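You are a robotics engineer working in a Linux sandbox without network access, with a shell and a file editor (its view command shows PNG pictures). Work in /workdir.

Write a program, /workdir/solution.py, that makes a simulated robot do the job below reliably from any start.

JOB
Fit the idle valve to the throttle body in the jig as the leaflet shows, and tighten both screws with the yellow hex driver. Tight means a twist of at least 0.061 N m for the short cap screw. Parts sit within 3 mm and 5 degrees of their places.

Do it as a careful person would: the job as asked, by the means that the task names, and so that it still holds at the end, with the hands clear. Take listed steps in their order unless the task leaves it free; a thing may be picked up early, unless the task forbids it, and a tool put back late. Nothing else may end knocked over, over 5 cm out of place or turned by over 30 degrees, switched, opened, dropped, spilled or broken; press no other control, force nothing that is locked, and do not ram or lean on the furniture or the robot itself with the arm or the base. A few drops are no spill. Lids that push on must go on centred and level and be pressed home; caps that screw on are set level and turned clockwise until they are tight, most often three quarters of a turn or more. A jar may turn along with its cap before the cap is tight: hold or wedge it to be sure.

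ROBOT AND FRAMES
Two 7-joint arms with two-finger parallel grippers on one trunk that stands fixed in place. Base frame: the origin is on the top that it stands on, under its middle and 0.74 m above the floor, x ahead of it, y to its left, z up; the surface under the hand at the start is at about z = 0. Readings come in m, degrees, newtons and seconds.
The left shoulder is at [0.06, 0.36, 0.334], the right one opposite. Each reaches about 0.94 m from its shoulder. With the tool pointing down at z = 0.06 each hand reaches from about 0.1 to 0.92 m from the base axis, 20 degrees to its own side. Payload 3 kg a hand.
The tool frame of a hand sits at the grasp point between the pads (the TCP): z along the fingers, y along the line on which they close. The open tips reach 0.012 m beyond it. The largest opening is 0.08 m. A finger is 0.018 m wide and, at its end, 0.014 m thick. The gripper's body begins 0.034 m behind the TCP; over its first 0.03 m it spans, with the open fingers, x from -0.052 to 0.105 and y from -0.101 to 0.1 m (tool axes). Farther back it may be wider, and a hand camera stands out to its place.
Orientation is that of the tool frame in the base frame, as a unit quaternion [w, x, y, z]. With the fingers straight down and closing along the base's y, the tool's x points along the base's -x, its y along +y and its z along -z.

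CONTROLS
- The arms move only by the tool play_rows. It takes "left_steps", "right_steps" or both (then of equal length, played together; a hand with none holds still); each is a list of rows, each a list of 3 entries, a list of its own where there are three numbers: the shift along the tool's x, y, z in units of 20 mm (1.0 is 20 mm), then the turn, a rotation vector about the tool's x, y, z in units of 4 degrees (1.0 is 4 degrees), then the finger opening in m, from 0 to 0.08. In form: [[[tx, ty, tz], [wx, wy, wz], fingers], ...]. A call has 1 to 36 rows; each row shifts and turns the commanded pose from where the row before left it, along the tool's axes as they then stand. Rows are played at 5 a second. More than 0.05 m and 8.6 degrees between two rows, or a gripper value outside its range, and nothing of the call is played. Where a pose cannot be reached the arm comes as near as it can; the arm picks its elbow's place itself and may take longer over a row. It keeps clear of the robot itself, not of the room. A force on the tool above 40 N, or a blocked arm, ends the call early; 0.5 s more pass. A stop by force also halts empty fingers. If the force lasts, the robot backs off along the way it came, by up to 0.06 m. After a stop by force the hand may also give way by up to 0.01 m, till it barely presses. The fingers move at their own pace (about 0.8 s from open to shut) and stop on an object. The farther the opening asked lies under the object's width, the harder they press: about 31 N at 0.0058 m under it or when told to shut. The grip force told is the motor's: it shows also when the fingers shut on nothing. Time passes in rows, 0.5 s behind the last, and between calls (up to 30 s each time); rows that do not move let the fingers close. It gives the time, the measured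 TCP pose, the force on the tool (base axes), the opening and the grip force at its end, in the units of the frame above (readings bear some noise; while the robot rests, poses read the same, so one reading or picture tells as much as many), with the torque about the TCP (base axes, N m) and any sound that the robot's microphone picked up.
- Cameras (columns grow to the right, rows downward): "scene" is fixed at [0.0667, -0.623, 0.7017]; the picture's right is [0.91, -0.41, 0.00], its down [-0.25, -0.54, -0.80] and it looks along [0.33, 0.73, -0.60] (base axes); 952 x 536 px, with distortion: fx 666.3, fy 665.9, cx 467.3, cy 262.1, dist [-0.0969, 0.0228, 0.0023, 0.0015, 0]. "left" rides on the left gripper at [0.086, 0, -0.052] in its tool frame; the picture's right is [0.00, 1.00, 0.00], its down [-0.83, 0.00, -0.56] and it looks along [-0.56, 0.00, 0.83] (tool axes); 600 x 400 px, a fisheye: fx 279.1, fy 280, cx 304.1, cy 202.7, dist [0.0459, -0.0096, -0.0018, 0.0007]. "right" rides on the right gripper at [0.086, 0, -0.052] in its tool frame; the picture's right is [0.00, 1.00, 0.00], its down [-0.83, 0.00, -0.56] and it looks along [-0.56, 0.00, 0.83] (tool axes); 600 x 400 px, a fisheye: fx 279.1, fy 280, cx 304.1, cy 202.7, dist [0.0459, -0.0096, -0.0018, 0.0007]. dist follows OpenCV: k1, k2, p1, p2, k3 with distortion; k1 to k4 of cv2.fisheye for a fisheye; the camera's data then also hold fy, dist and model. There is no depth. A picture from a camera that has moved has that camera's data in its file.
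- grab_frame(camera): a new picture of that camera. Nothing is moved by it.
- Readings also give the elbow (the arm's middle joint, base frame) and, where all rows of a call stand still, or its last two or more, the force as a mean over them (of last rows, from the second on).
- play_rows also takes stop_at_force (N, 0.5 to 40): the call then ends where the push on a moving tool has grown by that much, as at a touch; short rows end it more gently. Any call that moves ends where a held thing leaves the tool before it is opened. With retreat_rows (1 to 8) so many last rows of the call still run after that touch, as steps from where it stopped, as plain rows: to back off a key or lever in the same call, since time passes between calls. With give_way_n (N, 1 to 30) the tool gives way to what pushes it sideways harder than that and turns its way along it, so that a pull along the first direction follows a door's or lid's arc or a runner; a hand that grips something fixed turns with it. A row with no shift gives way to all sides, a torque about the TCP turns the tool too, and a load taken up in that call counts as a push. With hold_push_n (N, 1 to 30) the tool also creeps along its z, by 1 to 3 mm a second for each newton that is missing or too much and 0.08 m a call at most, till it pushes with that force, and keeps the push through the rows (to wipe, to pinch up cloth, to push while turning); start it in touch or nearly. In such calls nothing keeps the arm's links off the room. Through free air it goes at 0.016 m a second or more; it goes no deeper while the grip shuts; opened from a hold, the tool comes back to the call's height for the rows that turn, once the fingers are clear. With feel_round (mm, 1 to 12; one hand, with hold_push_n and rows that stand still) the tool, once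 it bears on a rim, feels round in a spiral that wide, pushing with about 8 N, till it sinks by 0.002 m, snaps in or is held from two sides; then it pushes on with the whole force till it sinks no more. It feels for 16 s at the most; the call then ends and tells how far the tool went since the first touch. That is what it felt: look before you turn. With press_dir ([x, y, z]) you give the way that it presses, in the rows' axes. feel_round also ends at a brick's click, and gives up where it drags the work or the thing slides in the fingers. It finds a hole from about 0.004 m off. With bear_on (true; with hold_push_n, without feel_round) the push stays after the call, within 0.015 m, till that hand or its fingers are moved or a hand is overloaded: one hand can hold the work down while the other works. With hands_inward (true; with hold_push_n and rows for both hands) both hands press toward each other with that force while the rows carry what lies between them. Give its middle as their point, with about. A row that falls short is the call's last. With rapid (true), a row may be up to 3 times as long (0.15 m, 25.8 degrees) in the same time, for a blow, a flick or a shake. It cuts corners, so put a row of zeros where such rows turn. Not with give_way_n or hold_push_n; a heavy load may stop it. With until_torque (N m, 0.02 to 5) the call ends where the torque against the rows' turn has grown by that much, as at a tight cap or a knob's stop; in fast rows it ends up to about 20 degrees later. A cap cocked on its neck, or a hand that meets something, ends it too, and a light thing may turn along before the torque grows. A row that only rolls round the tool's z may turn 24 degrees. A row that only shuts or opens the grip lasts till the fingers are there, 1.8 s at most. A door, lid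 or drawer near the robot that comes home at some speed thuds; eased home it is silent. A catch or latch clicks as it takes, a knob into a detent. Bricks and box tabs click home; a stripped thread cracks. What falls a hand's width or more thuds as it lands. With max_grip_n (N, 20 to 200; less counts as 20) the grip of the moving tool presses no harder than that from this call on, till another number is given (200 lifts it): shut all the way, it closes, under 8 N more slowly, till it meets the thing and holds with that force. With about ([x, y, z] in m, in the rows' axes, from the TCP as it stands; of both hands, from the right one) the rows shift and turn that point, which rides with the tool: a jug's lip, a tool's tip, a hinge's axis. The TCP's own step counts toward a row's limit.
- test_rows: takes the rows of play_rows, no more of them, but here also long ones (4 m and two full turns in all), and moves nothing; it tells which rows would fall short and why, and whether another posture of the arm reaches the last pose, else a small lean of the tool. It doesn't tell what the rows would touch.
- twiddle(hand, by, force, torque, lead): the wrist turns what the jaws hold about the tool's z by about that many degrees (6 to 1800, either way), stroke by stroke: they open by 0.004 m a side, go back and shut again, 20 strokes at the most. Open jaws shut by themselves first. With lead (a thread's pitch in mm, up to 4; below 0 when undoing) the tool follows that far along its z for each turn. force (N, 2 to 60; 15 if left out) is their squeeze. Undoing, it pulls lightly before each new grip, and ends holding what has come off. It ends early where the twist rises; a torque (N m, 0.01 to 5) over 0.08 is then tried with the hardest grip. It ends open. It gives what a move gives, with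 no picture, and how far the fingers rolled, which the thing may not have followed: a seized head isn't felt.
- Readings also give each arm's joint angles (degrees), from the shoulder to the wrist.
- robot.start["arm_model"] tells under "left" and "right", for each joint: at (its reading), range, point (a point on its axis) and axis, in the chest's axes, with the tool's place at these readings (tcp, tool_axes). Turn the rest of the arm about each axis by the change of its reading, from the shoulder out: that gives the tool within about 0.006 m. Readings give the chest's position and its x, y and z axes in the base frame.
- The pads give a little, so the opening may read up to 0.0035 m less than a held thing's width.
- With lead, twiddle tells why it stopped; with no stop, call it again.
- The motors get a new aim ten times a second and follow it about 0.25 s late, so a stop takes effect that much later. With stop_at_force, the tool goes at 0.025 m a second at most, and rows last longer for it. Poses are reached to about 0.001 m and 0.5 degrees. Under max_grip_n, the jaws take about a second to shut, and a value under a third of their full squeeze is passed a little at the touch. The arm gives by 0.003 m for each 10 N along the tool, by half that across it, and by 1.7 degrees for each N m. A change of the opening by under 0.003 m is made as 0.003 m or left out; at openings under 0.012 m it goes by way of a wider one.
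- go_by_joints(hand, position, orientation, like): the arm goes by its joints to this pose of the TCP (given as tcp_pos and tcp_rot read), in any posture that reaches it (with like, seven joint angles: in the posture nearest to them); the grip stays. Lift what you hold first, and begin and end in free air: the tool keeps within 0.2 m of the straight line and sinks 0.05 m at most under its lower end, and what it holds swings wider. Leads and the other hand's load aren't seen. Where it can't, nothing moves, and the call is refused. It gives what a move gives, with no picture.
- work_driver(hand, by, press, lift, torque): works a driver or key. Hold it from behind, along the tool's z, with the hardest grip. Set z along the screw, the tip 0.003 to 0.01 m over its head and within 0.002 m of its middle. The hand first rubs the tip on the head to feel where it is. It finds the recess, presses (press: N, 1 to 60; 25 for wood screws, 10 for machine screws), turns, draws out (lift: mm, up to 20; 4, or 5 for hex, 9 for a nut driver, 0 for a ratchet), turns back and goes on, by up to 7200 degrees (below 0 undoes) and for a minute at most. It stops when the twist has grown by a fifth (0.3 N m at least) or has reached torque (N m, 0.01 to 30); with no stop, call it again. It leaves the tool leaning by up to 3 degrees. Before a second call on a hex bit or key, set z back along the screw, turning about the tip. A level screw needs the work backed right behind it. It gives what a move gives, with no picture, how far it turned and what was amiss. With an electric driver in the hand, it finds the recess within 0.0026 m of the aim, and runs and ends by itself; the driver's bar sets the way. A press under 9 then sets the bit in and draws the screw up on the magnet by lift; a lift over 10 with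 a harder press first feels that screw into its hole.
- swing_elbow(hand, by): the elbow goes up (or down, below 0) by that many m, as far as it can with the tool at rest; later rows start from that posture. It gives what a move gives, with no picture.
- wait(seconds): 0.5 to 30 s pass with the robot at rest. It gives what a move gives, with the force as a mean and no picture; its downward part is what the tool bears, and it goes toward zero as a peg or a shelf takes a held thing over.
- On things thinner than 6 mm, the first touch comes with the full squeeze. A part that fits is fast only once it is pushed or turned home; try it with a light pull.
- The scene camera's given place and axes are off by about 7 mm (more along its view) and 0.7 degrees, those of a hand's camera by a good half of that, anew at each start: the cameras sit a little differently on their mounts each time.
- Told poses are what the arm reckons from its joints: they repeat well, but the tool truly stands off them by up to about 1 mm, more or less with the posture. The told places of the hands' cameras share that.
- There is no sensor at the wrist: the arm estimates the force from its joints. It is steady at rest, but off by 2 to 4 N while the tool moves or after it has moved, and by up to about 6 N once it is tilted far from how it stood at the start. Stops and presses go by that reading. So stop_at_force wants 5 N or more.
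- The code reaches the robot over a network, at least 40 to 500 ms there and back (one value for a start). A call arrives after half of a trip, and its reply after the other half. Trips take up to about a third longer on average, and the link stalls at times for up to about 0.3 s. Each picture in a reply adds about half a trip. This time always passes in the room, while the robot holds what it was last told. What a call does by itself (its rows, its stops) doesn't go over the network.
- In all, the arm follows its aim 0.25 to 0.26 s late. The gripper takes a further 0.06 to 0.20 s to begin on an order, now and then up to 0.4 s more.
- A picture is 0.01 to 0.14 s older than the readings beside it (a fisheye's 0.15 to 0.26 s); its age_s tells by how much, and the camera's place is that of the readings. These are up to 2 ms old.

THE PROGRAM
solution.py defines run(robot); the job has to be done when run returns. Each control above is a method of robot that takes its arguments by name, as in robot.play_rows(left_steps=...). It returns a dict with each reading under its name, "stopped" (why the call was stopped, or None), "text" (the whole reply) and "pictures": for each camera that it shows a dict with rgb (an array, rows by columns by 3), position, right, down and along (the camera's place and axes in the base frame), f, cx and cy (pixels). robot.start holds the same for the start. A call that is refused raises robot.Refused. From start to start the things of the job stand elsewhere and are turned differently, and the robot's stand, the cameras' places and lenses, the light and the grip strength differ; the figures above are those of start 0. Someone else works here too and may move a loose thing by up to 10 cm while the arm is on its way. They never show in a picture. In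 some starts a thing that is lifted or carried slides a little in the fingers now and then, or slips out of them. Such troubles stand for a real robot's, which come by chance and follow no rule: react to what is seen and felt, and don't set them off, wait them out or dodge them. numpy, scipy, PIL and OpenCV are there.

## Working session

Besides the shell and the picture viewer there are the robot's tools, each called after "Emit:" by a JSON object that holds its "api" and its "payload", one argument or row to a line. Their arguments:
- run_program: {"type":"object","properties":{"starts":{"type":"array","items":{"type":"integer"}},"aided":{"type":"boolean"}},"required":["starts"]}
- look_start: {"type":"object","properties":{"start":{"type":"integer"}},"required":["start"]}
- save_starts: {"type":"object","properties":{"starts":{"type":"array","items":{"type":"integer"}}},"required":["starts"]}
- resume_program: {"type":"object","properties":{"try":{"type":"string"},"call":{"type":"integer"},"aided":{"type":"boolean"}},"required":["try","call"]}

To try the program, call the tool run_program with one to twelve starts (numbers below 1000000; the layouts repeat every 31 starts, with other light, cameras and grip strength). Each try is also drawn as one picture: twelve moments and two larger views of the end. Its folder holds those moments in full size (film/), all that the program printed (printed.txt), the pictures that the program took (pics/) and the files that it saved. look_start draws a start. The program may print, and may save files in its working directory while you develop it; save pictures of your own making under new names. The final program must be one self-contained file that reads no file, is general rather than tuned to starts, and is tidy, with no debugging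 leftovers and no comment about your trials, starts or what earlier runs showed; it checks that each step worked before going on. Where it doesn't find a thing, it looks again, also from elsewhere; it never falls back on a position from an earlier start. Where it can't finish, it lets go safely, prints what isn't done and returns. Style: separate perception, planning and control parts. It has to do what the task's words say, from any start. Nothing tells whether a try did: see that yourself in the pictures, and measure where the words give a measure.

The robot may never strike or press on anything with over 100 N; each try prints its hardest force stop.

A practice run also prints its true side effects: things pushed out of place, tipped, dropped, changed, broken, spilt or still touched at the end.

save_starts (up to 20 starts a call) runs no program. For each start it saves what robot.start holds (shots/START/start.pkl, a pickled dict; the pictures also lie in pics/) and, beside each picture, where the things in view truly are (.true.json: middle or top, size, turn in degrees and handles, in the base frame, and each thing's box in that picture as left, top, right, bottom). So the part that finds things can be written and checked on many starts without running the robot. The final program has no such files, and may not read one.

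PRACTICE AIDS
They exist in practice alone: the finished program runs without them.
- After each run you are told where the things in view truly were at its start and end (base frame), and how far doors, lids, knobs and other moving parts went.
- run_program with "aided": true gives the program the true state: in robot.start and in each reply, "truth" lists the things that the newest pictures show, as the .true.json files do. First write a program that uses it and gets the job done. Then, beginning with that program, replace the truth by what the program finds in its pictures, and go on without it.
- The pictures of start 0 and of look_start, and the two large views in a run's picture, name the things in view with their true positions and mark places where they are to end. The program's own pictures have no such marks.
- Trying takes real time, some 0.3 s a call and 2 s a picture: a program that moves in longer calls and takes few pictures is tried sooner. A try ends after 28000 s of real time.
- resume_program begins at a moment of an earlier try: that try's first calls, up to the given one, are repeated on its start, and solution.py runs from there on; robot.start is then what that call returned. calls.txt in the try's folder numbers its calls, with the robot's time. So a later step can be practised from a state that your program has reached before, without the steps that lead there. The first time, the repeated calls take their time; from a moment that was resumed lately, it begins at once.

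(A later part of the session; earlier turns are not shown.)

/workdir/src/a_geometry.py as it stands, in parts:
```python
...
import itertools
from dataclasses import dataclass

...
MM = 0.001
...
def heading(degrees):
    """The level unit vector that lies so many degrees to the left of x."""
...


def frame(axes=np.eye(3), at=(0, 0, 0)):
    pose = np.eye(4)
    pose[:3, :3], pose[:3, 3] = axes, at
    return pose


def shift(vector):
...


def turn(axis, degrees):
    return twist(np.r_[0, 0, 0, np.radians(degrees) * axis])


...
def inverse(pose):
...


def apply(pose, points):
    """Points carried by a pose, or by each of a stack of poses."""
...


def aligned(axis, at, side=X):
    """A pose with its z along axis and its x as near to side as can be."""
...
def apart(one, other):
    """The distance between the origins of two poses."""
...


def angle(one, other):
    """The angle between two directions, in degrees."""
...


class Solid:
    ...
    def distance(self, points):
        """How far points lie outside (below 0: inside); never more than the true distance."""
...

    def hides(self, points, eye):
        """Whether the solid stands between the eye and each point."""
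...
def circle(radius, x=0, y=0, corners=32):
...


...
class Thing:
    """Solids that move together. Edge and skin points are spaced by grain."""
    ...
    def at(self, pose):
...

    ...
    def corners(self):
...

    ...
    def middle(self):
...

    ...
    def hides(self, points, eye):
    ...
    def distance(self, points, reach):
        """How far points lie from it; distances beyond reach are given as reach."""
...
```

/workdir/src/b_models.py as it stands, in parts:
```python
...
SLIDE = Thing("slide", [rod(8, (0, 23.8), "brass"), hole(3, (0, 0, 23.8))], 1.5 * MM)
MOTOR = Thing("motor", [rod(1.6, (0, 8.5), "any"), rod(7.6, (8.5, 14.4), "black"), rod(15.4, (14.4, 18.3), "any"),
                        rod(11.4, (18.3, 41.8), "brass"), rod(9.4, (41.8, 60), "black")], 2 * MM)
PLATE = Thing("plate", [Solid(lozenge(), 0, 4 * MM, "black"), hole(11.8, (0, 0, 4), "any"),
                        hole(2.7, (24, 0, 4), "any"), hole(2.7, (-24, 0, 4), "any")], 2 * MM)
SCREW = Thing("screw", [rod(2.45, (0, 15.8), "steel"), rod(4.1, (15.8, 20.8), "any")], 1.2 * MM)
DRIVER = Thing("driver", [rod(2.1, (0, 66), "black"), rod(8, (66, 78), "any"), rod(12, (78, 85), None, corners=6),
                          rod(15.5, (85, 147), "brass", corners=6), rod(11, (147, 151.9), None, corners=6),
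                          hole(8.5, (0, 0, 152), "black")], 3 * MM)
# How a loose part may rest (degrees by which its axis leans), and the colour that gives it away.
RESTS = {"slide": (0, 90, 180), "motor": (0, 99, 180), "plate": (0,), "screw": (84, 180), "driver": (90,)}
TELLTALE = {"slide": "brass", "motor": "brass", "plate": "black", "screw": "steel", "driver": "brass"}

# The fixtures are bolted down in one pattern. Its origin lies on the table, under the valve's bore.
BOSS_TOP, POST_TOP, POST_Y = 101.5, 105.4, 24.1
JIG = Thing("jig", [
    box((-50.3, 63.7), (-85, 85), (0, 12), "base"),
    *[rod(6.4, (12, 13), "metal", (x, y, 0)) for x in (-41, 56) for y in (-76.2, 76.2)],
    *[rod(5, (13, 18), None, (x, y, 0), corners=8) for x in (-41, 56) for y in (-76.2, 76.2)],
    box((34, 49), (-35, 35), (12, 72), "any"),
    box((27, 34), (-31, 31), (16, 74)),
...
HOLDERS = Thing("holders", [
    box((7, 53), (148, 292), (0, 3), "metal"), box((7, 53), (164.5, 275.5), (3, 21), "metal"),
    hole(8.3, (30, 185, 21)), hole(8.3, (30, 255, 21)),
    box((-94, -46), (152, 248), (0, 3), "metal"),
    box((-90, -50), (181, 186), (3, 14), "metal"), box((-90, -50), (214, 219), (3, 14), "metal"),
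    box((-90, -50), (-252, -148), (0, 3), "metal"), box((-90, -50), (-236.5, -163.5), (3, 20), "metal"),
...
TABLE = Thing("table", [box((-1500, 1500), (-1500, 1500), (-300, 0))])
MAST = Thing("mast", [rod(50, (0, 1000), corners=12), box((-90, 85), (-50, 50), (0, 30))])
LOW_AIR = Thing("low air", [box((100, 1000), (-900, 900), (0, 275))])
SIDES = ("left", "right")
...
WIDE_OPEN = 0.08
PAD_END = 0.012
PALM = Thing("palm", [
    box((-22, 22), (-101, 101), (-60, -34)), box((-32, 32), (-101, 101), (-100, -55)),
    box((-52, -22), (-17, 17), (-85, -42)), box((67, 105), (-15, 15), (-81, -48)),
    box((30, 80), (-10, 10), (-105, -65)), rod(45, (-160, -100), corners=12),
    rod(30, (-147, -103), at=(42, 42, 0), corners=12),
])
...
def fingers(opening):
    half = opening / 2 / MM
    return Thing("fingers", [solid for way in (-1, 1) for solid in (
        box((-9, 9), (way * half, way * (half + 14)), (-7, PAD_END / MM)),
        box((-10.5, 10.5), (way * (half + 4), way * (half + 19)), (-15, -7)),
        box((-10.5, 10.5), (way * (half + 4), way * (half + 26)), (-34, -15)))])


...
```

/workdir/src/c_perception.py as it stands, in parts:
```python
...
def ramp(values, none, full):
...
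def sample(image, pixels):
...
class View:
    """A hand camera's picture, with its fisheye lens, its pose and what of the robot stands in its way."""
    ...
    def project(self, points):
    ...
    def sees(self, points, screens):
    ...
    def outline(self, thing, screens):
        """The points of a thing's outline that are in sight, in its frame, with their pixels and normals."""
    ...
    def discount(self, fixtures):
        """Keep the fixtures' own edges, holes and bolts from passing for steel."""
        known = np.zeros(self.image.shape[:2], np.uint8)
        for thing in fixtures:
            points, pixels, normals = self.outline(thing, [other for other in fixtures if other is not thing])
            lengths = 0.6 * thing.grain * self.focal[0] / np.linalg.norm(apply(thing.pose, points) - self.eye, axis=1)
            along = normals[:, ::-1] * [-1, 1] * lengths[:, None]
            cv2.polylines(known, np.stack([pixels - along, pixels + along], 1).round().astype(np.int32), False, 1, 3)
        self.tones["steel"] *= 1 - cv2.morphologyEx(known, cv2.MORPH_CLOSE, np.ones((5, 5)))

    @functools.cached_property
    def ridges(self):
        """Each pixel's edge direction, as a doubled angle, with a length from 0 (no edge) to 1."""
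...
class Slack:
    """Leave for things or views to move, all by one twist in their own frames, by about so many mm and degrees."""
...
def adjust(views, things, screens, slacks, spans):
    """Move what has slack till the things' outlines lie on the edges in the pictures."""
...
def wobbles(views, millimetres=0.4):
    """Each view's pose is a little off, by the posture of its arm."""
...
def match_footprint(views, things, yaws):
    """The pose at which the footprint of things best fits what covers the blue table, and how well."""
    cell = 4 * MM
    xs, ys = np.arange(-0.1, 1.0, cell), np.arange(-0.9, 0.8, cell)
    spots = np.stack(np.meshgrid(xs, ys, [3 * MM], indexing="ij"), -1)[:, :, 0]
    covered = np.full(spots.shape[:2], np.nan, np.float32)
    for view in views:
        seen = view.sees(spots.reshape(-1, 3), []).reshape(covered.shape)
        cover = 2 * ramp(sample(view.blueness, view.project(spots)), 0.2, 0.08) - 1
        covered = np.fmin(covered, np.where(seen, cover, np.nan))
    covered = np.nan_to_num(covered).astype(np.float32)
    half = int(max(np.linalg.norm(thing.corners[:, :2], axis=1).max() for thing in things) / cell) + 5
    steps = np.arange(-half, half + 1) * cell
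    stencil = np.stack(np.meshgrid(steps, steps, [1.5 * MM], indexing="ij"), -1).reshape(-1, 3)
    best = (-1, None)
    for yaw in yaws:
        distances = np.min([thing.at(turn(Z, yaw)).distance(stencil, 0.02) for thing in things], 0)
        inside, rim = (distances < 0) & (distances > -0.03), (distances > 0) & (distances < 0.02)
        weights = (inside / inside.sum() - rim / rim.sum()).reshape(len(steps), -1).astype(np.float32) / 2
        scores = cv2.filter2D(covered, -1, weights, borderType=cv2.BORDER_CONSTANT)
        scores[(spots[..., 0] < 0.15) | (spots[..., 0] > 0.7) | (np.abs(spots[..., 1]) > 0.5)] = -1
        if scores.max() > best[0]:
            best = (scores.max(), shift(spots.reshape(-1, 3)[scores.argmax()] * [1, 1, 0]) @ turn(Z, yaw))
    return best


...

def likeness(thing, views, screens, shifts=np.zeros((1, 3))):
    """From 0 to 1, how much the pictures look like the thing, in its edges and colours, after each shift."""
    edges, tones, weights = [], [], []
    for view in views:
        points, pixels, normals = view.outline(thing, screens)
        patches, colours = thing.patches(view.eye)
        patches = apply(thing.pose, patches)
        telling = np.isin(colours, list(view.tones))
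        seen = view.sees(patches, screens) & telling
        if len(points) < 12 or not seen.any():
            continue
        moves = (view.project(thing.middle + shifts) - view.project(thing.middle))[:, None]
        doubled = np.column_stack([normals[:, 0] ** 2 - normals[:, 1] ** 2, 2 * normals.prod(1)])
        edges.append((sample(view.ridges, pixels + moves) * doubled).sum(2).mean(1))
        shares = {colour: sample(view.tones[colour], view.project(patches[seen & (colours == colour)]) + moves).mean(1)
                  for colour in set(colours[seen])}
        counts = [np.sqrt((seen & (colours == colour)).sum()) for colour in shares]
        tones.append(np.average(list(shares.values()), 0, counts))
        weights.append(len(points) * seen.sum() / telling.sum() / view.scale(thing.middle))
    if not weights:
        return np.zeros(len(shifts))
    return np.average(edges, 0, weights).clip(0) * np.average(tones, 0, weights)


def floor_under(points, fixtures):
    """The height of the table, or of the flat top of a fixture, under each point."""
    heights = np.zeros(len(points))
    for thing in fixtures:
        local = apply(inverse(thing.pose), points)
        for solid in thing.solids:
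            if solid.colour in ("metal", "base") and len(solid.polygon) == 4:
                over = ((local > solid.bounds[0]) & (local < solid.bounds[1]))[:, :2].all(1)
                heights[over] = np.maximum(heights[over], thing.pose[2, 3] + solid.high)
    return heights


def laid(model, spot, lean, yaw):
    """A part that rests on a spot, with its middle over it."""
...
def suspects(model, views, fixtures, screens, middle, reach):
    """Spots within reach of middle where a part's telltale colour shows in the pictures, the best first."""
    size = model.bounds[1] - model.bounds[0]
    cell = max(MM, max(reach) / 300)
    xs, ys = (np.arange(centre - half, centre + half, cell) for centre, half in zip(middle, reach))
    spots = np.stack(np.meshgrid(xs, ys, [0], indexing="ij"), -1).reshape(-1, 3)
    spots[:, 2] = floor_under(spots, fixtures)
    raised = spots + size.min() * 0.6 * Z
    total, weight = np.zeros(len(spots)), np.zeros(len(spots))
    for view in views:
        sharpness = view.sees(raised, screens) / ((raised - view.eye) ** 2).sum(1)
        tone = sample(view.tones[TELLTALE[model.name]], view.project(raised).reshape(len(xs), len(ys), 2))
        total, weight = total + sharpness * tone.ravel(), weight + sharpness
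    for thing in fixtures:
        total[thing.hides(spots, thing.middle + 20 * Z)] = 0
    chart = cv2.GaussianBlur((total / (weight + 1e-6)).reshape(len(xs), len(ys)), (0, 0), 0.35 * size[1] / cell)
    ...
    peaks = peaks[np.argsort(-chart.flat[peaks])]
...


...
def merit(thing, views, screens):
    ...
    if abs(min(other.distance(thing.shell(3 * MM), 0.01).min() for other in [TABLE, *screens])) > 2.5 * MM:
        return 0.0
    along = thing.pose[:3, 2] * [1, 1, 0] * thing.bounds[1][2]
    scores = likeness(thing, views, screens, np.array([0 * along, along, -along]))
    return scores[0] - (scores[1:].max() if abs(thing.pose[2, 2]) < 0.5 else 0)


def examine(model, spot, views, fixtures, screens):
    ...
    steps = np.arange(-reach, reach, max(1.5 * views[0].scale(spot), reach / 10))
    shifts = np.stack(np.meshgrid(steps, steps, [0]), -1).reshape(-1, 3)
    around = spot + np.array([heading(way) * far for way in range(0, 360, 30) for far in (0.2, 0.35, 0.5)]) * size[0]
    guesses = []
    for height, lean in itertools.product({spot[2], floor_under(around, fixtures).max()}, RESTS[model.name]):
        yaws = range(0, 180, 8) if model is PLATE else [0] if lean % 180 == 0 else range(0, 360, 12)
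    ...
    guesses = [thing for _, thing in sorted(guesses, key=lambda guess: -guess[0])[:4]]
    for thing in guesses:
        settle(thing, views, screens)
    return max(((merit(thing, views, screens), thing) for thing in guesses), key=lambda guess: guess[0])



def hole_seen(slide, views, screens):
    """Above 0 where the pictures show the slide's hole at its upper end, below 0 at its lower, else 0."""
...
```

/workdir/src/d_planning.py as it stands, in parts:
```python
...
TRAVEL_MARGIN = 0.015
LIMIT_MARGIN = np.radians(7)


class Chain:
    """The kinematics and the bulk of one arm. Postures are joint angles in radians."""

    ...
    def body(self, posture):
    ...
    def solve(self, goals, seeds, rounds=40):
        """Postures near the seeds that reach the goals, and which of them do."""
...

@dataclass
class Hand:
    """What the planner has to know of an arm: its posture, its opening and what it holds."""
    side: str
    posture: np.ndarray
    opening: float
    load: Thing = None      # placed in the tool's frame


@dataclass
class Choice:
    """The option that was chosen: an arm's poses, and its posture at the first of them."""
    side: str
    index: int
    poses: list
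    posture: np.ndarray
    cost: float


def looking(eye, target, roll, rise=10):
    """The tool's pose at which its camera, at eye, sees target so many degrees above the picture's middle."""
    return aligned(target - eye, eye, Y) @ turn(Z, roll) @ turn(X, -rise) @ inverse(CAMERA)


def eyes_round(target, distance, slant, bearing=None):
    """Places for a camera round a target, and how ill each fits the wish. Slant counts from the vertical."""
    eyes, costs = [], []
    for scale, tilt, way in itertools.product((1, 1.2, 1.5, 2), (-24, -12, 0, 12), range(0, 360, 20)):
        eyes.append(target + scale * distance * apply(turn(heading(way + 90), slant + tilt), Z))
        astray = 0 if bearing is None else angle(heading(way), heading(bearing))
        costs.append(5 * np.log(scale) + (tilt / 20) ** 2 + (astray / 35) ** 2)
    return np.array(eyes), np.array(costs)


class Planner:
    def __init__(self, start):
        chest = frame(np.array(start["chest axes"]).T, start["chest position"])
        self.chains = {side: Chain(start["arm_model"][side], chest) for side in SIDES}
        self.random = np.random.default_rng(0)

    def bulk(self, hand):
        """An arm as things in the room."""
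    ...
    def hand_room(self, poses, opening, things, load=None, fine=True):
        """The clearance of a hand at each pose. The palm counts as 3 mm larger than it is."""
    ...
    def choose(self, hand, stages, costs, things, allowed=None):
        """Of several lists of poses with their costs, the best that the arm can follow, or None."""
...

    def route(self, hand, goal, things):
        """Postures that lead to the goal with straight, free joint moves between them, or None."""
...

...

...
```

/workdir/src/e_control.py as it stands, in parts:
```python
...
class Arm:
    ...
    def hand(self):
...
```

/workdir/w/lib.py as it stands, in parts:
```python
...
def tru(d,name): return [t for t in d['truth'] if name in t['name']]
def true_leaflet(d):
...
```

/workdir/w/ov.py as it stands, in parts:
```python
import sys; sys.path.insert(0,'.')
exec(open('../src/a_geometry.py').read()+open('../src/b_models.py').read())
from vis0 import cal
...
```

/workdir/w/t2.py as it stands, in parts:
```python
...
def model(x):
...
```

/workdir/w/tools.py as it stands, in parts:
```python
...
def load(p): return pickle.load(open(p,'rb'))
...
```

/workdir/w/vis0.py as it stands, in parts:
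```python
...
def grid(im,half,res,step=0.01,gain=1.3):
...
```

View /workdir/w/a.jpg

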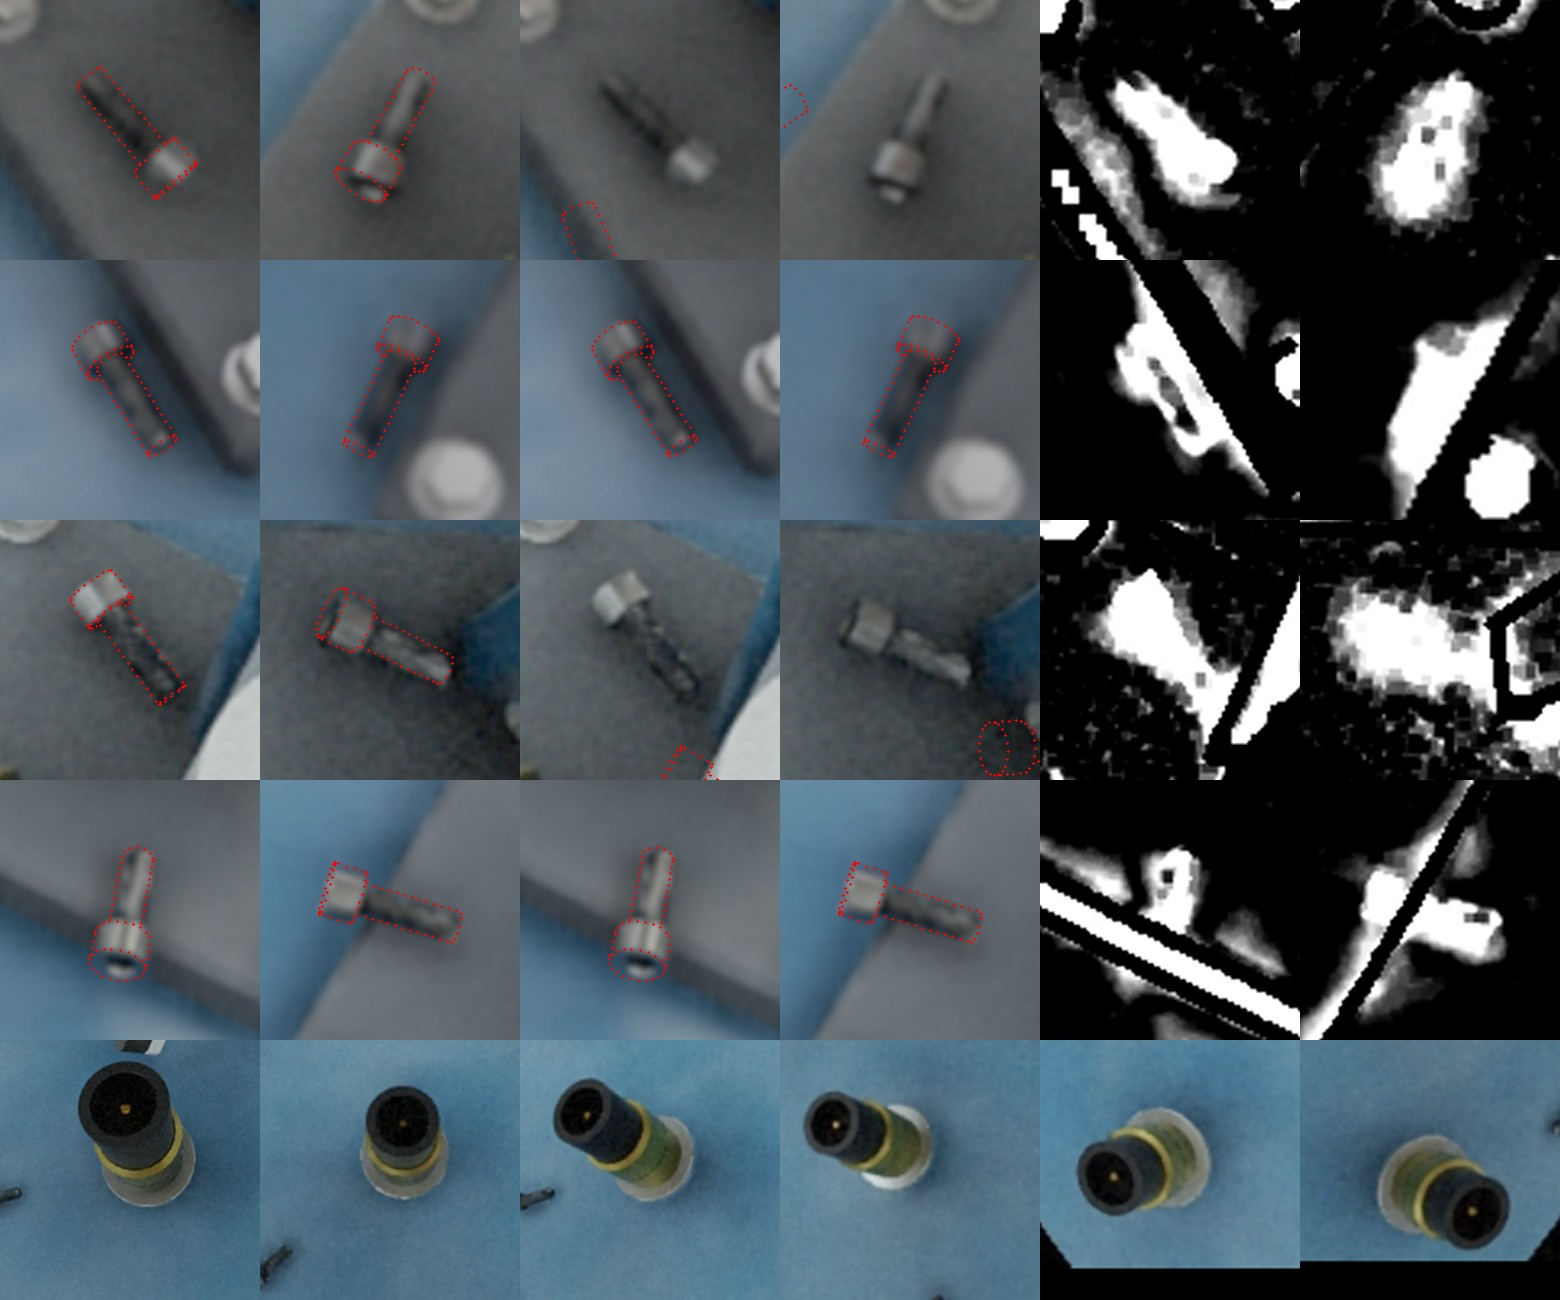

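```bash
cd /workdir
python3 - <<'EOF'
p='src/b_models.py'; s=open(p).read()
s=s.replace('''"screw": (84, 180), "driver": (90,)}''','''"screw": (84,), "driver": (90,)}''')
s=s.replace('''# The fixtures are bolted down''','''
@dataclass(frozen=True)
class Neck:
    """A stretch by which a part can be held. Heights are in mm along the part's own z."""
    width: float
    span: tuple
    bare: tuple                         # the pads keep above the first height, and better above the second
    top: float                          # the palm keeps above this height
    spins: range = range(0, 360, 15)    # about its z, which put its y on the line that the pads close on
    leans: range = range(-84, 85, 14)   # of the fingers against its z


NECKS = {
    "slide": [Neck(16, (0, 23.8), (8, 13), 23.8)],
    "motor": [Neck(18.8, (41.8, 60), (43, 44), 60), Neck(22.8, (18.3, 41.8), (20, 22), 60)],
    "plate": [Neck(37, (0, 4), (-2.5, -2), 42, range(0, 360, 180), range(-12, 13, 12))],
    "screw": [Neck(8.2, (15.8, 20.8), (6, 11), 20.8)],
    "driver": [Neck(29, (90, 145), (86, 87), 152)],
}
WORKING_GRIP = Neck(27, (113, 132), (86, 87), 152, range(0, 360, 60), range(1))

# The fixtures are bolted down''')
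s=s.replace('''PAD_END = 0.012
''','''PAD = np.array([[x, 0, z] for x in (-9, 9) for z in (-7, 12)]) * MM
''').replace("(-7, PAD_END / MM)","(-7, 12)")
open(p,'w').write(s)

p='src/c_perception.py'; s=open(p).read()
s=s.replace('''            cv2.polylines(known, np.stack([pixels - along, pixels + along], 1).round().astype(np.int32), False, 1, 3)
''','''            cv2.polylines(known, np.stack([pixels - along, pixels + along], 1).round().astype(np.int32), False, 1, 3)
            for corner in (corner for solid in thing.solids if solid.colour == "metal" and len(solid.polygon) == 4
                           for corner in apply(thing.pose, solid.corners[4:])):
                cv2.circle(known, self.project(corner).round().astype(int), int(5 * MM / self.scale(corner)), 1, -1)
''')
old=s[s.index("def likeness("):s.index("def floor_under")]
new='''def edge_match(view, pixels, normals):
    """Up to 1, how well the picture's edges run through these pixels, across their normals."""
    doubled = np.column_stack([normals[:, 0] ** 2 - normals[:, 1] ** 2, 2 * normals.prod(1)])
    return (sample(view.ridges, pixels) * doubled).sum(-1).mean(-1)


def agreement(views, thing, screens):
    """How well a thing's outline lies on the edges of the pictures that show enough of it."""
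    outlines = [(view, *view.outline(thing, screens)[1:]) for view in views]
    return np.mean([edge_match(*outline) for outline in outlines if len(outline[1]) > 30] or [0])


def likeness(thing, views, screens, shifts=np.zeros((1, 3))):
    """From 0 to 1, how much the pictures look like the thing, in its edges and colours, after each shift."""
    edges, tones, weights = [], [], []
    for view in views:
        points, pixels, normals = view.outline(thing, screens)
        patches, colours = thing.patches(view.eye)
        patches = apply(thing.pose, patches)
        telling = np.isin(colours, list(view.tones))
        seen = view.sees(patches, screens) & telling
        if len(points) < 12 or not seen.any():
            continue
        moves = (view.project(thing.middle + shifts) - view.project(thing.middle))[:, None]
        edges.append(edge_match(view, pixels + moves, normals))
        shares = {colour: sample(view.tones[colour], view.project(patches[seen & (colours == colour)]) + moves).mean(1)
                  for colour in set(colours[seen])}
        counts = [np.sqrt((seen & (colours == colour)).sum()) for colour in shares]
        tones.append(np.average(list(shares.values()), 0, counts))
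        weights.append(len(points) * seen.sum() / telling.sum() / view.scale(thing.middle))
    if not weights:
        return np.zeros(len(shifts))
    return np.average(edges, 0, weights).clip(0) * np.average(tones, 0, weights)


def best_match(guesses, views, screens, shifts, doubts=(0, 0)):
    """The guesses, each after its best shift, the likeliest first. Doubts discount guesses and shifts."""
    scores = np.array([likeness(guess, views, screens, shifts) for guess in guesses])
    scores *= np.exp(-np.add.outer(*np.atleast_1d(*doubts)))
    return [guesses[k].at(shift(shifts[scores[k].argmax()]) @ guesses[k].pose) for k in np.argsort(-scores.max(1))]


'''
s=s.replace(old,new)
old=s[s.index("    guesses = []\n    for height, lean"):s.index("    for thing in guesses:\n        settle")]
new='''    guesses = [laid(model, np.r_[spot[:2], height], lean, yaw)
               for height in {spot[2], floor_under(around, fixtures).max()} for lean in RESTS[model.name]
               for yaw in (range(0, 180, 8) if model is PLATE else range(0, 360, 12) if lean % 180 else [0])]
    guesses = best_match(guesses, views, screens, shifts)[:4]
'''
s=s.replace(old,new)
s=s.replace('''    shifts = np.stack(np.meshgrid(steps, steps, [0]), -1).reshape(-1, 3)
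''','''    shifts = grid(steps, steps, [0])
''')
s=s.replace('''    stencil = np.stack(np.meshgrid(steps, steps, [1.5 * MM], indexing="ij"), -1).reshape(-1, 3)
''','''    stencil = grid(steps, steps, [1.5 * MM])
''')
s=s.replace('''    spots = np.stack(np.meshgrid(xs, ys, [3 * MM], indexing="ij"), -1)[:, :, 0]
''','''    spots = grid(xs, ys, [3 * MM]).reshape(len(xs), len(ys), 3)
''')
s=s.replace('''    spots = np.stack(np.meshgrid(xs, ys, [0], indexing="ij"), -1).reshape(-1, 3)
''','''    spots = grid(xs, ys, [0])
''')
s=s.replace('''        return 0.0
    along =''','''        return 0.0
    if any(other.hides(thing.middle[None], thing.middle + Z)[0] for other in screens):
        return 0.0
    along =''')
s+='''


def slide_in_bore(slide, views):
    """Whether the pictures show brass, with a hole in it, where the slide's top belongs."""
    ring = apply(slide.pose, np.column_stack([circle(5.8, corners=24), np.full(24, SLIDE.bounds[1][2])]))
    brass = max(sample(view.tones["brass"], view.project(ring)).mean() for view in views)
    return brass > 0.3 and hole_seen(slide, views, []) > 0


def register(views, fixtures, fitted, screens, loose=()):
    """Bring close views into line with the fixtures, and the fitted parts and loose slacks with the views."""
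    slacks = [Slack([part], (0.4, 0.4, 0.2), (0.4, 0.4, 2)) for part in fitted] + list(loose)
    things = fixtures + [slack.movers[0] for slack in slacks]
    adjust(views, things, screens, slacks + wobbles(views, 0.4 if loose else 0.8), (3, 2, 1.5) if loose else (5, 3, 2))


def find_held(held, tool, views, fixtures, fitted, screens):
    """Where a held part truly is, for it may have slid or swung between the pads, and its likeness."""
    register(views, fixtures, fitted, screens + [held])
    pivot = tool @ shift(8 * MM * Z)
    lever = np.linalg.norm(held.corners - pivot[:3, 3], axis=1).max()
    swings, slides = np.arange(-8, 9), grid(np.arange(-7, 8), (-1, 0, 1), np.arange(-6, 12)) * MM
    guesses = [held.at(pivot @ turn(Y, np.degrees(swing * 1.5 * MM / lever)) @ inverse(pivot) @ held.pose) for swing in swings]
    doubts = np.abs(swings) / 30, np.linalg.norm(slides, axis=1) / 0.04
    held = best_match(guesses, views, fixtures + fitted + screens, slides @ tool[:3, :3].T, doubts)[0]
    register(views, fixtures, fitted, screens, [Slack([held], (1.5, 1, 1.5), (0.7, 2, 1.5))])
    return held, likeness(held, views, fixtures + fitted + screens)[0]


def find_seated(part, rise, views, fixtures, fitted, screens):
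    """Where a part truly is that should be in its seat or stuck up to rise above it, and its likeness."""
    register(views, fixtures, fitted, screens + [part])
    shifts = grid(np.arange(-2, 3) * MM, np.arange(-2, 3) * MM, np.arange(-MM, rise, MM))
    part = best_match([part], views, fixtures + fitted + screens, shifts, (0, np.linalg.norm(shifts, axis=1) / 0.1))[0]
    register(views, fixtures, fitted, screens, [Slack([part], 1.5, 3)])
    return part, likeness(part, views, fixtures + fitted + screens)[0]
'''
open(p,'w').write(s)

p='src/a_geometry.py'; s=open(p).read()
s=s.replace('''def frame(axes''','''def grid(xs, ys, zs):
    return np.stack(np.meshgrid(xs, ys, zs, indexing="ij"), -1).reshape(-1, 3).astype(float)


def frame(axes''',1)
s=s.replace('''def turn(axis, degrees):''','''def raised(pose, height):
    return shift(height * Z) @ pose


def turn(axis, degrees):''',1)
s=s.replace("from dataclasses import dataclass","from dataclasses import dataclass, replace")
open(p,'w').write(s)

p='src/c_perception.py'; s=open(p).read()
s=s.replace("    raised = spots + size.min() * 0.6 * Z","    above = spots + size.min() * 0.6 * Z").replace("view.sees(raised, screens) / ((raised - view.eye)","view.sees(above, screens) / ((above - view.eye)").replace("view.project(raised)","view.project(above)")
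open(p,'w').write(s)

p='src/d_planning.py'; s=open(p).read()
old=s[s.index("def eyes_round"):s.index("class Planner")]
new='''@dataclass
class Seat:
    """Where a part is to go."""
    pose: np.ndarray            # the part's, when it is home
    mouth: float                # the height at which its lower end comes to the way in
    brim: float = -1.0          # the pads keep above this height; the part drops the rest of the way
    spins: range = range(0, 360, 15)
    entry: np.ndarray = None    # the middle of the way in, where that is not right over the seat

    def release(self, grip):
        """The part's pose at which a hand that has it in this grip lets go."""
        pads = apply(self.pose @ inverse(grip), PAD)[:, 2].min()
        return raised(self.pose, max(0, self.brim + 1.2 * MM - pads))


@dataclass
class Transfer:
    """How one arm takes a part to a seat."""
    neck: Neck
    grip: np.ndarray        # the part's pose in the tool's frame
    opening: float
    pick: Choice
    seat: Seat
    place: Choice
    cost: float


def eyes_round(target, distance, slant, bearings=()):
    """Places for a camera round a target, and how ill each fits the wish. Slant counts from the vertical."""
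    eyes, costs = [], []
    for scale, tilt, way in itertools.product((1, 1.2, 1.5, 2), (-24, -12, 0, 12), range(0, 360, 20)):
        eyes.append(target + scale * distance * apply(turn(heading(way + 90), slant + tilt), Z))
        astray = min((angle(heading(way), heading(bearing)) for bearing in bearings), default=0)
        costs.append(5 * np.log(scale) + (tilt / 20) ** 2 + (astray / 35) ** 2)
    return np.array(eyes), np.array(costs)


def stances(part, neck):
    """The part's pose spun in each way that lets the pads close level. Poses in one list share their grips."""
    if abs(part.pose[2, 2]) > 0.9 or len(neck.spins) == 2:
        return [[part.pose @ turn(Z, spin) for spin in neck.spins]]
    level = np.degrees(np.arctan2(part.pose[2, 1], part.pose[2, 0]))
    return [[part.pose @ turn(Z, level + spin)] for spin in (0, 180)]


def best_grip(pose, neck, lean, floor):
    """A part's pose in the tool's frame with the most of its neck between the pads, and what that grip lacks."""
    axes = turn(Y, 180 + lean)[:3, :3]
    axis, up = axes[:, 2], axes @ pose[2, :3]
    origins = (grid(np.arange(-16, 16.1, 0.5), [0], np.arange(-6, 22, 0.5)) - np.mean(neck.span) * axis) * MM
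    line = origins[:, None] + np.linspace(*neck.span, 21)[:, None] * axis * MM
    depths = np.minimum(line - PAD.min(0), PAD.max(0) - line)[..., ::2].min(2) / MM
    length = np.ptp(neck.span)
    contact = ramp(depths, 0, 2.2).mean(1) * length / min(length, 11)
    pads = PAD - origins[:, None]
    bare = (pads @ axis).min(1) / MM
    lack = 4 * (1 - contact.clip(0, 1)) + 0.3 * (1 - ramp(depths, 0, 9).mean(1)) + 0.8 * ramp(bare, *neck.bare[::-1])
    lack[(contact < 0.5) | (bare < neck.bare[0]) | ((pads @ up).min(1) + pose[2, 3] < floor + 0.6 * MM)
         | (origins[:, 2] + neck.top * MM * axis[2] < -30 * MM)] = np.inf
    return frame(axes, origins[lack.argmin()]), lack.min()


def spare_seats(model, things):
    """Places on the open table at which a part can be laid down."""
    spots = grid(np.arange(0.2, 0.46, 0.02), np.arange(-0.3, 0.31, 0.02), [0.008])
    room = np.min([thing.distance(spots, 0.09) for thing in things], 0)
    spot = spots[np.argmax(room - 0.05 * np.linalg.norm(spots - [0.3, 0, 0], axis=1))] * [1, 1, 0]
    lean = next((lean for lean in RESTS[model.name] if lean % 180), 0)
    poses = [raised(laid(model, spot, lean, yaw).pose, MM) for yaw in range(0, 360, 30)]
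    return [Seat(pose @ turn(Z, spin), pose[2, 3], 0.0, range(1)) for pose in poses for spin in (90, 270)]


'''
s=s.replace(old,new)
s=s.replace('''LIMIT_MARGIN = np.radians(7)
''','''LIMIT_MARGIN = np.radians(7)
LIFT = 0.11             # how far above a part the hand begins to come straight down
CARRY_HEIGHT = 0.165    # of a part's lower end, where it begins to come straight down
RELEASE = 0.008         # by how much the fingers open to let go
''')
s=s.replace('''    def route(self, hand, goal, things):''','''    def sweep(self, hand, poses):
        """The room that an empty arm takes up while it goes through poses."""
        things, postures = [], hand.posture[None]
        for pose in poses:
            postures, _ = self.chains[hand.side].solve(pose[None], postures, rounds=14)
            things += [self.chains[hand.side].body(postures[0]), PALM.at(pose), fingers(round(hand.opening, 3)).at(pose)]
        return things

    def descent(self, hand, ends, heights, things):
        """Of several poses for a hand to come straight down to, each from its height, the best, or None."""
        costs = 0.6 * (1 + np.array(ends)[:, 2, 2])
        for rise, least, ample in ((0, 0.3, 0.4), (2, 1.5, 2.5), (6, 1.5, 6), (14, 2, 12), (30, 2, 20), (60, 2, 20)):
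            alive = np.flatnonzero(np.isfinite(costs))
            if len(alive):
                poses = [raised(ends[k], min(rise * MM, heights[k])) for k in alive]
                room = self.hand_room(poses, hand.opening, things) / MM
                costs[alive] += np.where(room > least, 0.8 * ramp(room, ample, least) ** 2, np.inf)
        return self.choose(hand, [[raised(end, height), end] for end, height in zip(ends, heights)], costs, things)

    def placing(self, hand, grip, seats, things):
        """The best seat for a part in this grip, spun as it will be, and the way down to it; or None."""
        seats = [replace(seat, pose=seat.pose @ turn(Z, spin), spins=range(1)) for seat in seats for spin in seat.spins]
        releases = [seat.release(grip) for seat in seats]
        heights = [max(CARRY_HEIGHT if seat.mouth > 0.06 else seat.mouth + 0.06, 0) - release[2, 3]
                   for seat, release in zip(seats, releases)]
        choice = self.descent(hand, [release @ inverse(grip) for release in releases], heights, things)
        return choice and (seats[choice.index], choice)

    def transfer(self, hand, part, necks, floor, seats, things):
        """The best way for an arm to take a part to one of the seats, or None."""
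        options, best = [], None
        for neck in necks:
            for poses, lean in itertools.product(stances(part, neck), neck.leans):
                grip, lack = best_grip(poses[0], neck, lean, floor)
                downs = [-(poses[0] @ inverse(grip))[2, 2], max(-(seat.pose @ inverse(grip))[2, 2] for seat in seats)]
                if np.isfinite(lack) and downs[0] > 0.45 and downs[1] > 0:
                    options.append((lack + 0.6 * (2 - sum(downs)), lack, neck, grip, poses))
        for least, lack, neck, grip, poses in sorted(options, key=lambda option: option[0]):
            if best and best.cost < least + 3:
                break
            for extra, cramped in ((12, 0), (6, 1.5)):
                opening = max(neck.width + extra, 14) * MM
                pick = self.descent(replace(hand, opening=opening), [pose @ inverse(grip) for pose in poses],
                                    [LIFT] * len(poses), things + [part])
                if pick:
                    break
            placing = pick and self.placing(replace(hand, opening=neck.width * MM + RELEASE), grip, seats, things)
            cost = lack + cramped + pick.cost + placing[1].cost if placing else np.inf
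            if cost < (best.cost if best else np.inf):
                best = Transfer(neck, grip, opening, pick, *placing, cost)
        return best

    def route(self, hand, goal, things):''')
open(p,'w').write(s)
EOF
cd w; cat > tp.py <<'EOF'
from lib import *
def layout(n):
    st=pickle.load(open(f'/workdir/shots/{n}/start.pkl','rb')); T={}
    for f in glob.glob(f'/workdir/shots/{n}/pics/*.true.json'):
        j=json.load(open(f)); j=j if isinstance(j,list) else j.get('things',j)
        for t in j: T[(t['name'],tuple(t['centre']))]=t
    return st,list(T.values())
if __name__=='__main__':
    st,T=layout(5); print(T)
EOF
python3 tp.py
```

```text
[{'name': 'valve slide', 'centre': [0.277, -0.011, 0.024], 'size': [0.016, 0.016, 0.024], 'yaw': 70.0, 'tilt': 0, 'foot_top_z': [0.012, 0.036], 'box': [245, -55, 263, -38]}, {'name': 'stepper motor', 'centre': [0.234, 0.062, 0.013], 'size': [0.031, 0.031, 0.06], 'yaw': 125.0, 'tilt': 99, 'foot_top_z': [-0.011, 0.038], 'box': [297, -95, 324, -56]}, {'name': 'retaining plate', 'centre': [0.175, 0.122, 0.016], 'size': [0.066, 0.037, 0.004], 'yaw': -121.0, 'tilt': 0, 'foot_top_z': [0.014, 0.018], 'box': [333, -122, 379, -92]}, {'name': 'short cap screw', 'centre': [0.14, -0.174, 0.003], 'size': [0.008, 0.008, 0.021], 'yaw': -57.0, 'tilt': 84, 'foot_top_z': [-0.003, 0.01], 'box': [142, -106, 157, -94]}, {'name': 'short cap screw', 'centre': [0.25, -0.246, 0.003], 'size': [0.008, 0.008, 0.021], 'yaw': -20.0, 'tilt': 84, 'foot_top_z': [-0.003, 0.01], 'box': [100, -38, 121, -19]}, {'name': 'small hex driver', 'centre': [0.3, -0.335, 0.08], 'size': [0.031, 0.027, 0.152], 'yaw': -90.0, 'tilt': 0, 'foot_top_z': [0.004, 0.156], 'box': [-2, -21, 71, 50]}, {'name': 'idle valve leaflet', 'centre': [0.487, -0.127, 0.133], 'size': [0.42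, 0.193, 0.265], 'yaw': -99.0, 'tilt': 0, 'foot_top_z': [0.0, 0.265], 'box': [-14, 10, 335, 267]}]
```

```bash
cd /workdir/w; cat > tp.py <<'EOF'
from lib import *
def layout(n):
    st=pickle.load(open(f'/workdir/shots/{n}/start.pkl','rb')); T={}
    for f in glob.glob(f'/workdir/shots/{n}/pics/*.true.json'):
        j=json.load(open(f)); j=j if isinstance(j,list) else j.get('things',j)
        for t in j: T[(t['name'],tuple(t['centre']))]=t
    return st,list(T.values())
def world(n,rng):
    st,T=layout(n); d=dict(truth=T); dr=tru(d,'driver'); pl=tru(d,'plate')
    B=shift([dr[0]['centre'][0]-.04,dr[0]['centre'][1]+.26,0]) if dr else shift([pl[0]['centre'][0]+.07,pl[0]['centre'][1]-.2,0])
    F=[JIG.at(B),HOLDERS.at(B)]; parts=[]
    for m in (SLIDE,MOTOR,PLATE,SCREW):
        for t in tru(d,m.name):
            c=np.array(t['centre']); fl=floor_under(c[None],F)[0] if m is not PLATE else .014
            lean=min(RESTS[m.name],key=lambda l:abs(l-t['tilt']))
            parts.append(laid(m,np.r_[c[:2],fl],lean,t['yaw'] if lean==0 else rng.uniform(0,360)))
    return st,B,F,true_leaflet(d),parts,DRIVER.at(B@shift([.04,-.26,.004])@turn(Z,90))
if __name__=='__main__':
  for n in map(int,sys.argv[1:]):
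    rng=np.random.default_rng(n); st,B,F,leaf,parts,drv=world(n,rng); P=Planner(st); fixed=[TABLE,MAST]+[c.pedestal for c in P.chains.values()]
    hands={}
    for side,way in (('left',1),('right',-1)):
        poses=np.array([aligned(-Z,(0.3,0.52*way,0.38),heading(a)) for a in (180,150,210)])
        hands[side]=Hand(side,P.choose(Hand(side,np.radians(st[side+'_joint angles']),.08),poses[:,None],np.zeros(3),fixed+[LOW_AIR]).posture,.08)
    posts=[Seat(B@shift([0,y*.0241,.0975]),.1094,.1094) for y in (-1,1)]
    seats={'slide':[Seat(raised(B,.07),.1015,.1015)],'motor':[Seat(raised(B,.0871),.1015)],'plate':[Seat(raised(B,.1054)@turn(Z,90),.147,spins=range(0,360,180))],'screw':posts}
    fitted=[]; line=f'{n} bore {B[:2,3]}'
    while parts:
        p=parts.pop(0); t0=time.time(); res=[]
        for side in SIDES:
            oth=P.bulk(hands['left' if side=='right' else 'right'])
            r=P.transfer(hands[side],p,NECKS[p.name],floor_under(p.middle[None],F)[0],seats[p.name],fixed+F+[leaf,drv]+parts+fitted+oth)
            if r: res.append(r)
        if not res: line+=f'\n   {p.name} NONE {(p.middle-B[:3,3])*1000} ax {p.pose[:3,2]}'; seat=seats[p.name][0]
        else:
            r=min(res,key=lambda r:r.cost); seat=r.seat
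            line+=f'\n   {p.name} {r.pick.side}{len(res)} c{r.cost:.1f} w{r.neck.width} o{r.opening*1000:.0f} lean{np.degrees(np.arctan2(-r.grip[0,2],-r.grip[2,2])):.0f} org{(r.grip[:3,3]*1000).round(1)} pickc{r.pick.cost:.1f} tilt{angle(r.pick.poses[1][:3,2],-Z):.0f} placec{r.place.cost:.1f} rel{seat.release(r.grip)[2,3]*1000:.1f} {time.time()-t0:.0f}s'
        if p.name!='slide': fitted.append(p.at(seat.pose))
        seats[p.name]=[s for s in seats[p.name] if apart(s.pose,seat.pose)>.01]
    print(line,flush=True)
EOF
export OMP_NUM_THREADS=1 OPENBLAS_NUM_THREADS=1; (python3 tp.py 0 5 8 11 > /tmp/o1 2>&1 &) ; python3 tp.py 19 21 24 26; sleep 5; cat /tmp/o1
```

```text
19 bore [0.36  0.025]
   slide right2 c2.4 w16 o28 lean-0 org[-0.   0.  23.9] pickc1.2 tilt0 placec0.8 rel90.8 1s
   motor left2 c2.4 w18.8 o31 lean-42 org[-38.6   0.   44.8] pickc1.3 tilt42 placec0.9 rel87.1 5s
   plate right1 c4.0 w37 o49 lean12 org[ 2.4  0.  11.5] pickc1.8 tilt12 placec1.3 rel105.4 0s
   screw right1 c8.1 w8.2 o20 lean70 org[15.2  0.  16.3] pickc3.4 tilt14 placec3.3 rel103.3 1s
   screw NONE [-11.     82.     15.524] ax [-0.447 -0.889  0.105]
21 bore [0.36  0.025]
   slide right2 c4.3 w16 o28 lean-42 org[-16.5   0.   20.3] pickc2.8 tilt42 placec1.0 rel91.5 3s
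   motor right2 c2.4 w18.8 o31 lean-0 org[-0.   0.  56.4] pickc1.5 tilt0 placec0.8 rel87.1 1s
   plate right1 c4.0 w37 o49 lean12 org[ 2.4  0.  11.5] pickc1.8 tilt12 placec1.3 rel105.4 0s
   screw left1 c5.6 w8.2 o20 lean-84 org[-21.2   0.   10.4] pickc2.7 tilt0 placec2.7 rel98.6 2s
   screw left1 c6.2 w8.2 o20 lean-84 org[-21.2   0.   10.4] pickc3.2 tilt0 placec2.8 rel98.6 2s
24 bore [ 0.31  -0.125]
   slide right2 c3.2 w16 o28 lean-14 org[-10.4   0.   23. ] pickc1.4 tilt14 placec1.2 rel91.6 1s
   motor left2 c2.5 w18.8 o31 lean-14 org[-13.3   0.   56.4] pickc1.5 tilt14 placec0.8 rel87.1 3s
   plate left2 c6.6 w37 o49 lean12 org[ 2.4  0.  11.5] pickc4.5 tilt12 placec1.3 rel105.4 0s
   screw NONE [43.    49.    15.524] ax [0.871 0.481 0.105]
26 bore [ 0.36  -0.075]
   slide right2 c4.0 w16 o28 lean70 org[19.7  0.  15.1] pickc1.0 tilt20 placec2.4 rel91.6 1s
   motor right2 c2.6 w18.8 o31 lean-42 org[-38.6   0.   44.8] pickc1.6 tilt42 placec0.8 rel87.1 4s
   plate right2 c4.3 w37 o49 lean12 org[ 2.4  0.  11.5] pickc1.6 tilt12 placec1.8 rel105.4 0s
   screw right2 c5.2 w8.2 o20 lean-70 org[-15.2   0.   16.3] pickc1.9 tilt14 placec1.8 rel103.3 2s
   screw NONE [28.    69.    15.524] ax [ 0.41  -0.906  0.105]
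0 bore [ 0.31  -0.075]
   slide left2 c3.3 w16 o28 lean-14 org[-10.4   0.   23. ] pickc2.0 tilt14 placec0.8 rel91.6 1s
   motor left2 c2.1 w18.8 o31 lean-0 org[-0.   0.  56.4] pickc1.1 tilt0 placec0.9 rel87.1 1s
   plate right2 c4.7 w37 o49 lean-0 org[-5.5  0.  12.5] pickc1.1 tilt0 placec1.8 rel105.4 0s
   screw right2 c6.9 w8.2 o20 lean70 org[15.2  0.  16.3] pickc2.3 tilt14 placec3.1 rel103.3 1s
   screw left1 c7.9 w8.2 o20 lean70 org[15.2  0.  16.3] pickc1.9 tilt14 placec4.6 rel103.3 1s
5 bore [ 0.26  -0.075]
   slide right2 c3.6 w16 o28 lean-28 org[-13.6   0.   22. ] pickc2.1 tilt28 placec0.9 rel91.7 2s
   motor NONE [-26.    137.     13.977] ax [-0.929 -0.335 -0.156]
   plate right1 c9.3 w37 o49 lean-0 org[-5.5  0.  12.5] pickc2.2 tilt0 placec5.2 rel105.4 0s
   screw NONE [-120.     -99.       3.524] ax [-0.929 -0.354  0.105]
   screw left1 c5.0 w8.2 o20 lean-84 org[-21.2   0.   10.4] pickc1.7 tilt0 placec3.2 rel98.6 1s
8 bore [0.36  0.025]
   slide left2 c2.4 w16 o28 lean-0 org[-0.   0.  23.9] pickc1.1 tilt0 placec0.8 rel90.8 1s
   plate right1 c2.8 w37 o49 lean-12 org[-4.9  0.  11.5] pickc1.2 tilt12 placec0.7 rel105.4 0s
   screw NONE [ -49.    -244.       3.524] ax [0.88  0.462 0.105]
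   screw NONE [ -38.    -164.       3.524] ax [-0.079 -0.991  0.105]
11 bore [0.36  0.025]
   slide right2 c2.5 w16 o28 lean-0 org[-0.   0.  23.9] pickc1.3 tilt0 placec0.8 rel90.8 2s
   motor left2 c5.2 w18.8 o31 lean84 org[53.6  0.  10.3] pickc2.0 tilt15 placec3.0 rel87.1 1s
   plate right1 c4.0 w37 o49 lean12 org[ 2.4  0.  11.5] pickc1.8 tilt12 placec1.3 rel105.4 0s
   screw right2 c5.8 w8.2 o20 lean42 org[ 5.7  0.  23.1] pickc1.3 tilt42 placec2.3 rel104.5 4s
   screw left1 c8.7 w8.2 o20 lean56 org[11.2  0.  20.7] pickc3.8 tilt28 placec2.5 rel103.9 1s
```

```bash
cd /workdir/w; cat > tq.py <<'EOF'
from tp import *
for n in range(31):
    st,B,F,leaf,parts,drv=world(n,np.random.default_rng(0)); line=f'{n} bore {B[:2,3]} '
    for p in parts:
        if p is None or p.name=='plate': continue
        m=p.middle.copy(); fl=floor_under(m[None],F)[0]; m[2]=fl+.0085
        ds={t.name:t.distance(m[None],.2)[0]*1000 for t in F+[leaf]+[q for q in parts if q is not p]}
        if fl>.005: ds['jig']=Thing('j',JIG.solids[1:]).at(B).distance(m[None]+.005*Z,.2)[0]*1000
        k=min(ds,key=ds.get)
        if ds[k]<32: line+=f' | {p.name} {((m-B[:3,3])*1000).round()[:2]} {k} {ds[k]:.0f}'
    print(line,' nscrews',sum(p.name=='screw' for p in parts))
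EOF
python3 tq.py
```

```text
0 bore [ 0.31  -0.075]  | slide [93. 50.] jig 29  nscrews 2
1 bore [ 0.31  -0.025]   nscrews 1
2 bore [ 0.36  -0.225]  | slide [-114.  168.] holders 20 | screw [ -35. -134.] holders 15  nscrews 2
3 bore [ 0.31  -0.175]  | slide [  7. 110.] jig 25 | screw [ 53. 125.] holders 23  nscrews 2
4 bore [ 0.31  -0.175]  | motor [-76.  46.] jig 26  nscrews 2
5 bore [ 0.26  -0.075]  | slide [17. 64.] jig 17 | motor [-26. 137.] holders 20  nscrews 2
6 bore [ 0.31  -0.225]  | slide [-13. 217.] holders 20  nscrews 2
7 bore [0.31  0.075]  | slide [-68. 134.] holders 18 | motor [-65. -80.] jig 15  nscrews 2
8 bore [0.36  0.025]  | slide [ 75. 129.] holders 22 | screw [ -49. -244.] holders 6 | screw [ -38. -164.] holders 12  nscrews 2
9 bore [ 0.26  -0.125]  | screw [ -32. -165.] holders 18  nscrews 2
10 bore [ 0.36  -0.225]  | screw [ -37. -105.] jig 20  nscrews 2
11 bore [0.36  0.025]  | slide [-104.  141.] holders 11 | motor [ -33. -139.] holders 17  nscrews 2
12 bore [ 0.36  -0.225]  | motor [  29. -100.] jig 15  nscrews 2
13 bore [ 0.31  -0.025]  | slide [ 79. -21.] jig 15  nscrews 2
14 bore [0.36  0.025]  | motor [76. 68.] jig 12 | screw [ -71. -270.] holders 18  nscrews 2
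15 bore [ 0.36  -0.125]  | motor [-75. -75.] jig 25 | screw [-80.   3.] jig 30  nscrews 2
16 bore [ 0.36  -0.175]   nscrews 2
17 bore [ 0.31  -0.025]  | slide [-77. 271.] holders 23 | screw [ 76. -31.] jig 12  nscrews 2
18 bore [0.36  0.025]  | motor [-75.  22.] jig 25  nscrews 2
19 bore [0.36  0.025]  | slide [ 53. 125.] holders 23 | screw [-11.  82.] jig 24  nscrews 2
20 bore [ 0.36  -0.075]  | screw [ 81. -32.] jig 17 | screw [ -54. -104.] jig 19  nscrews 2
21 bore [0.36  0.025]  | slide [-18.  66.] jig 17  nscrews 2
22 bore [ 0.36  -0.075]  | screw [ 52. 118.] holders 30  nscrews 2
23 bore [ 0.36  -0.175]  | slide [-73. 262.] holders 14  nscrews 2
24 bore [ 0.31  -0.125]  | screw [43. 49.] jig 14  nscrews 1
25 bore [ 0.36  -0.075]  | slide [ -7. -60.] jig 16 | screw [ 69. 106.] jig 21 | screw [72. 64.] jig 8  nscrews 2
26 bore [ 0.36  -0.075]  | slide [-69. 109.] jig 24 | screw [91. 48.] jig 27 | screw [28. 69.] jig 23  nscrews 2
27 bore [ 0.36  -0.075]  | slide [-88. 143.] holders 9 | motor [  44. -103.] jig 18  nscrews 2
28 bore [ 0.36  -0.125]  | slide [-22.  63.] jig 16 | screw [-92. 128.] holders 24 | screw [ 23. 108.] jig 23  nscrews 2
29 bore [ 0.36  -0.225]  | slide [ 16. 317.] holders 25 | motor [84. 50.] jig 20 | screw [ 38. 112.] jig 27  nscrews 2
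30 bore [ 0.36  -0.175]  | motor [  81. -157.] leaflet 26  nscrews 2
```

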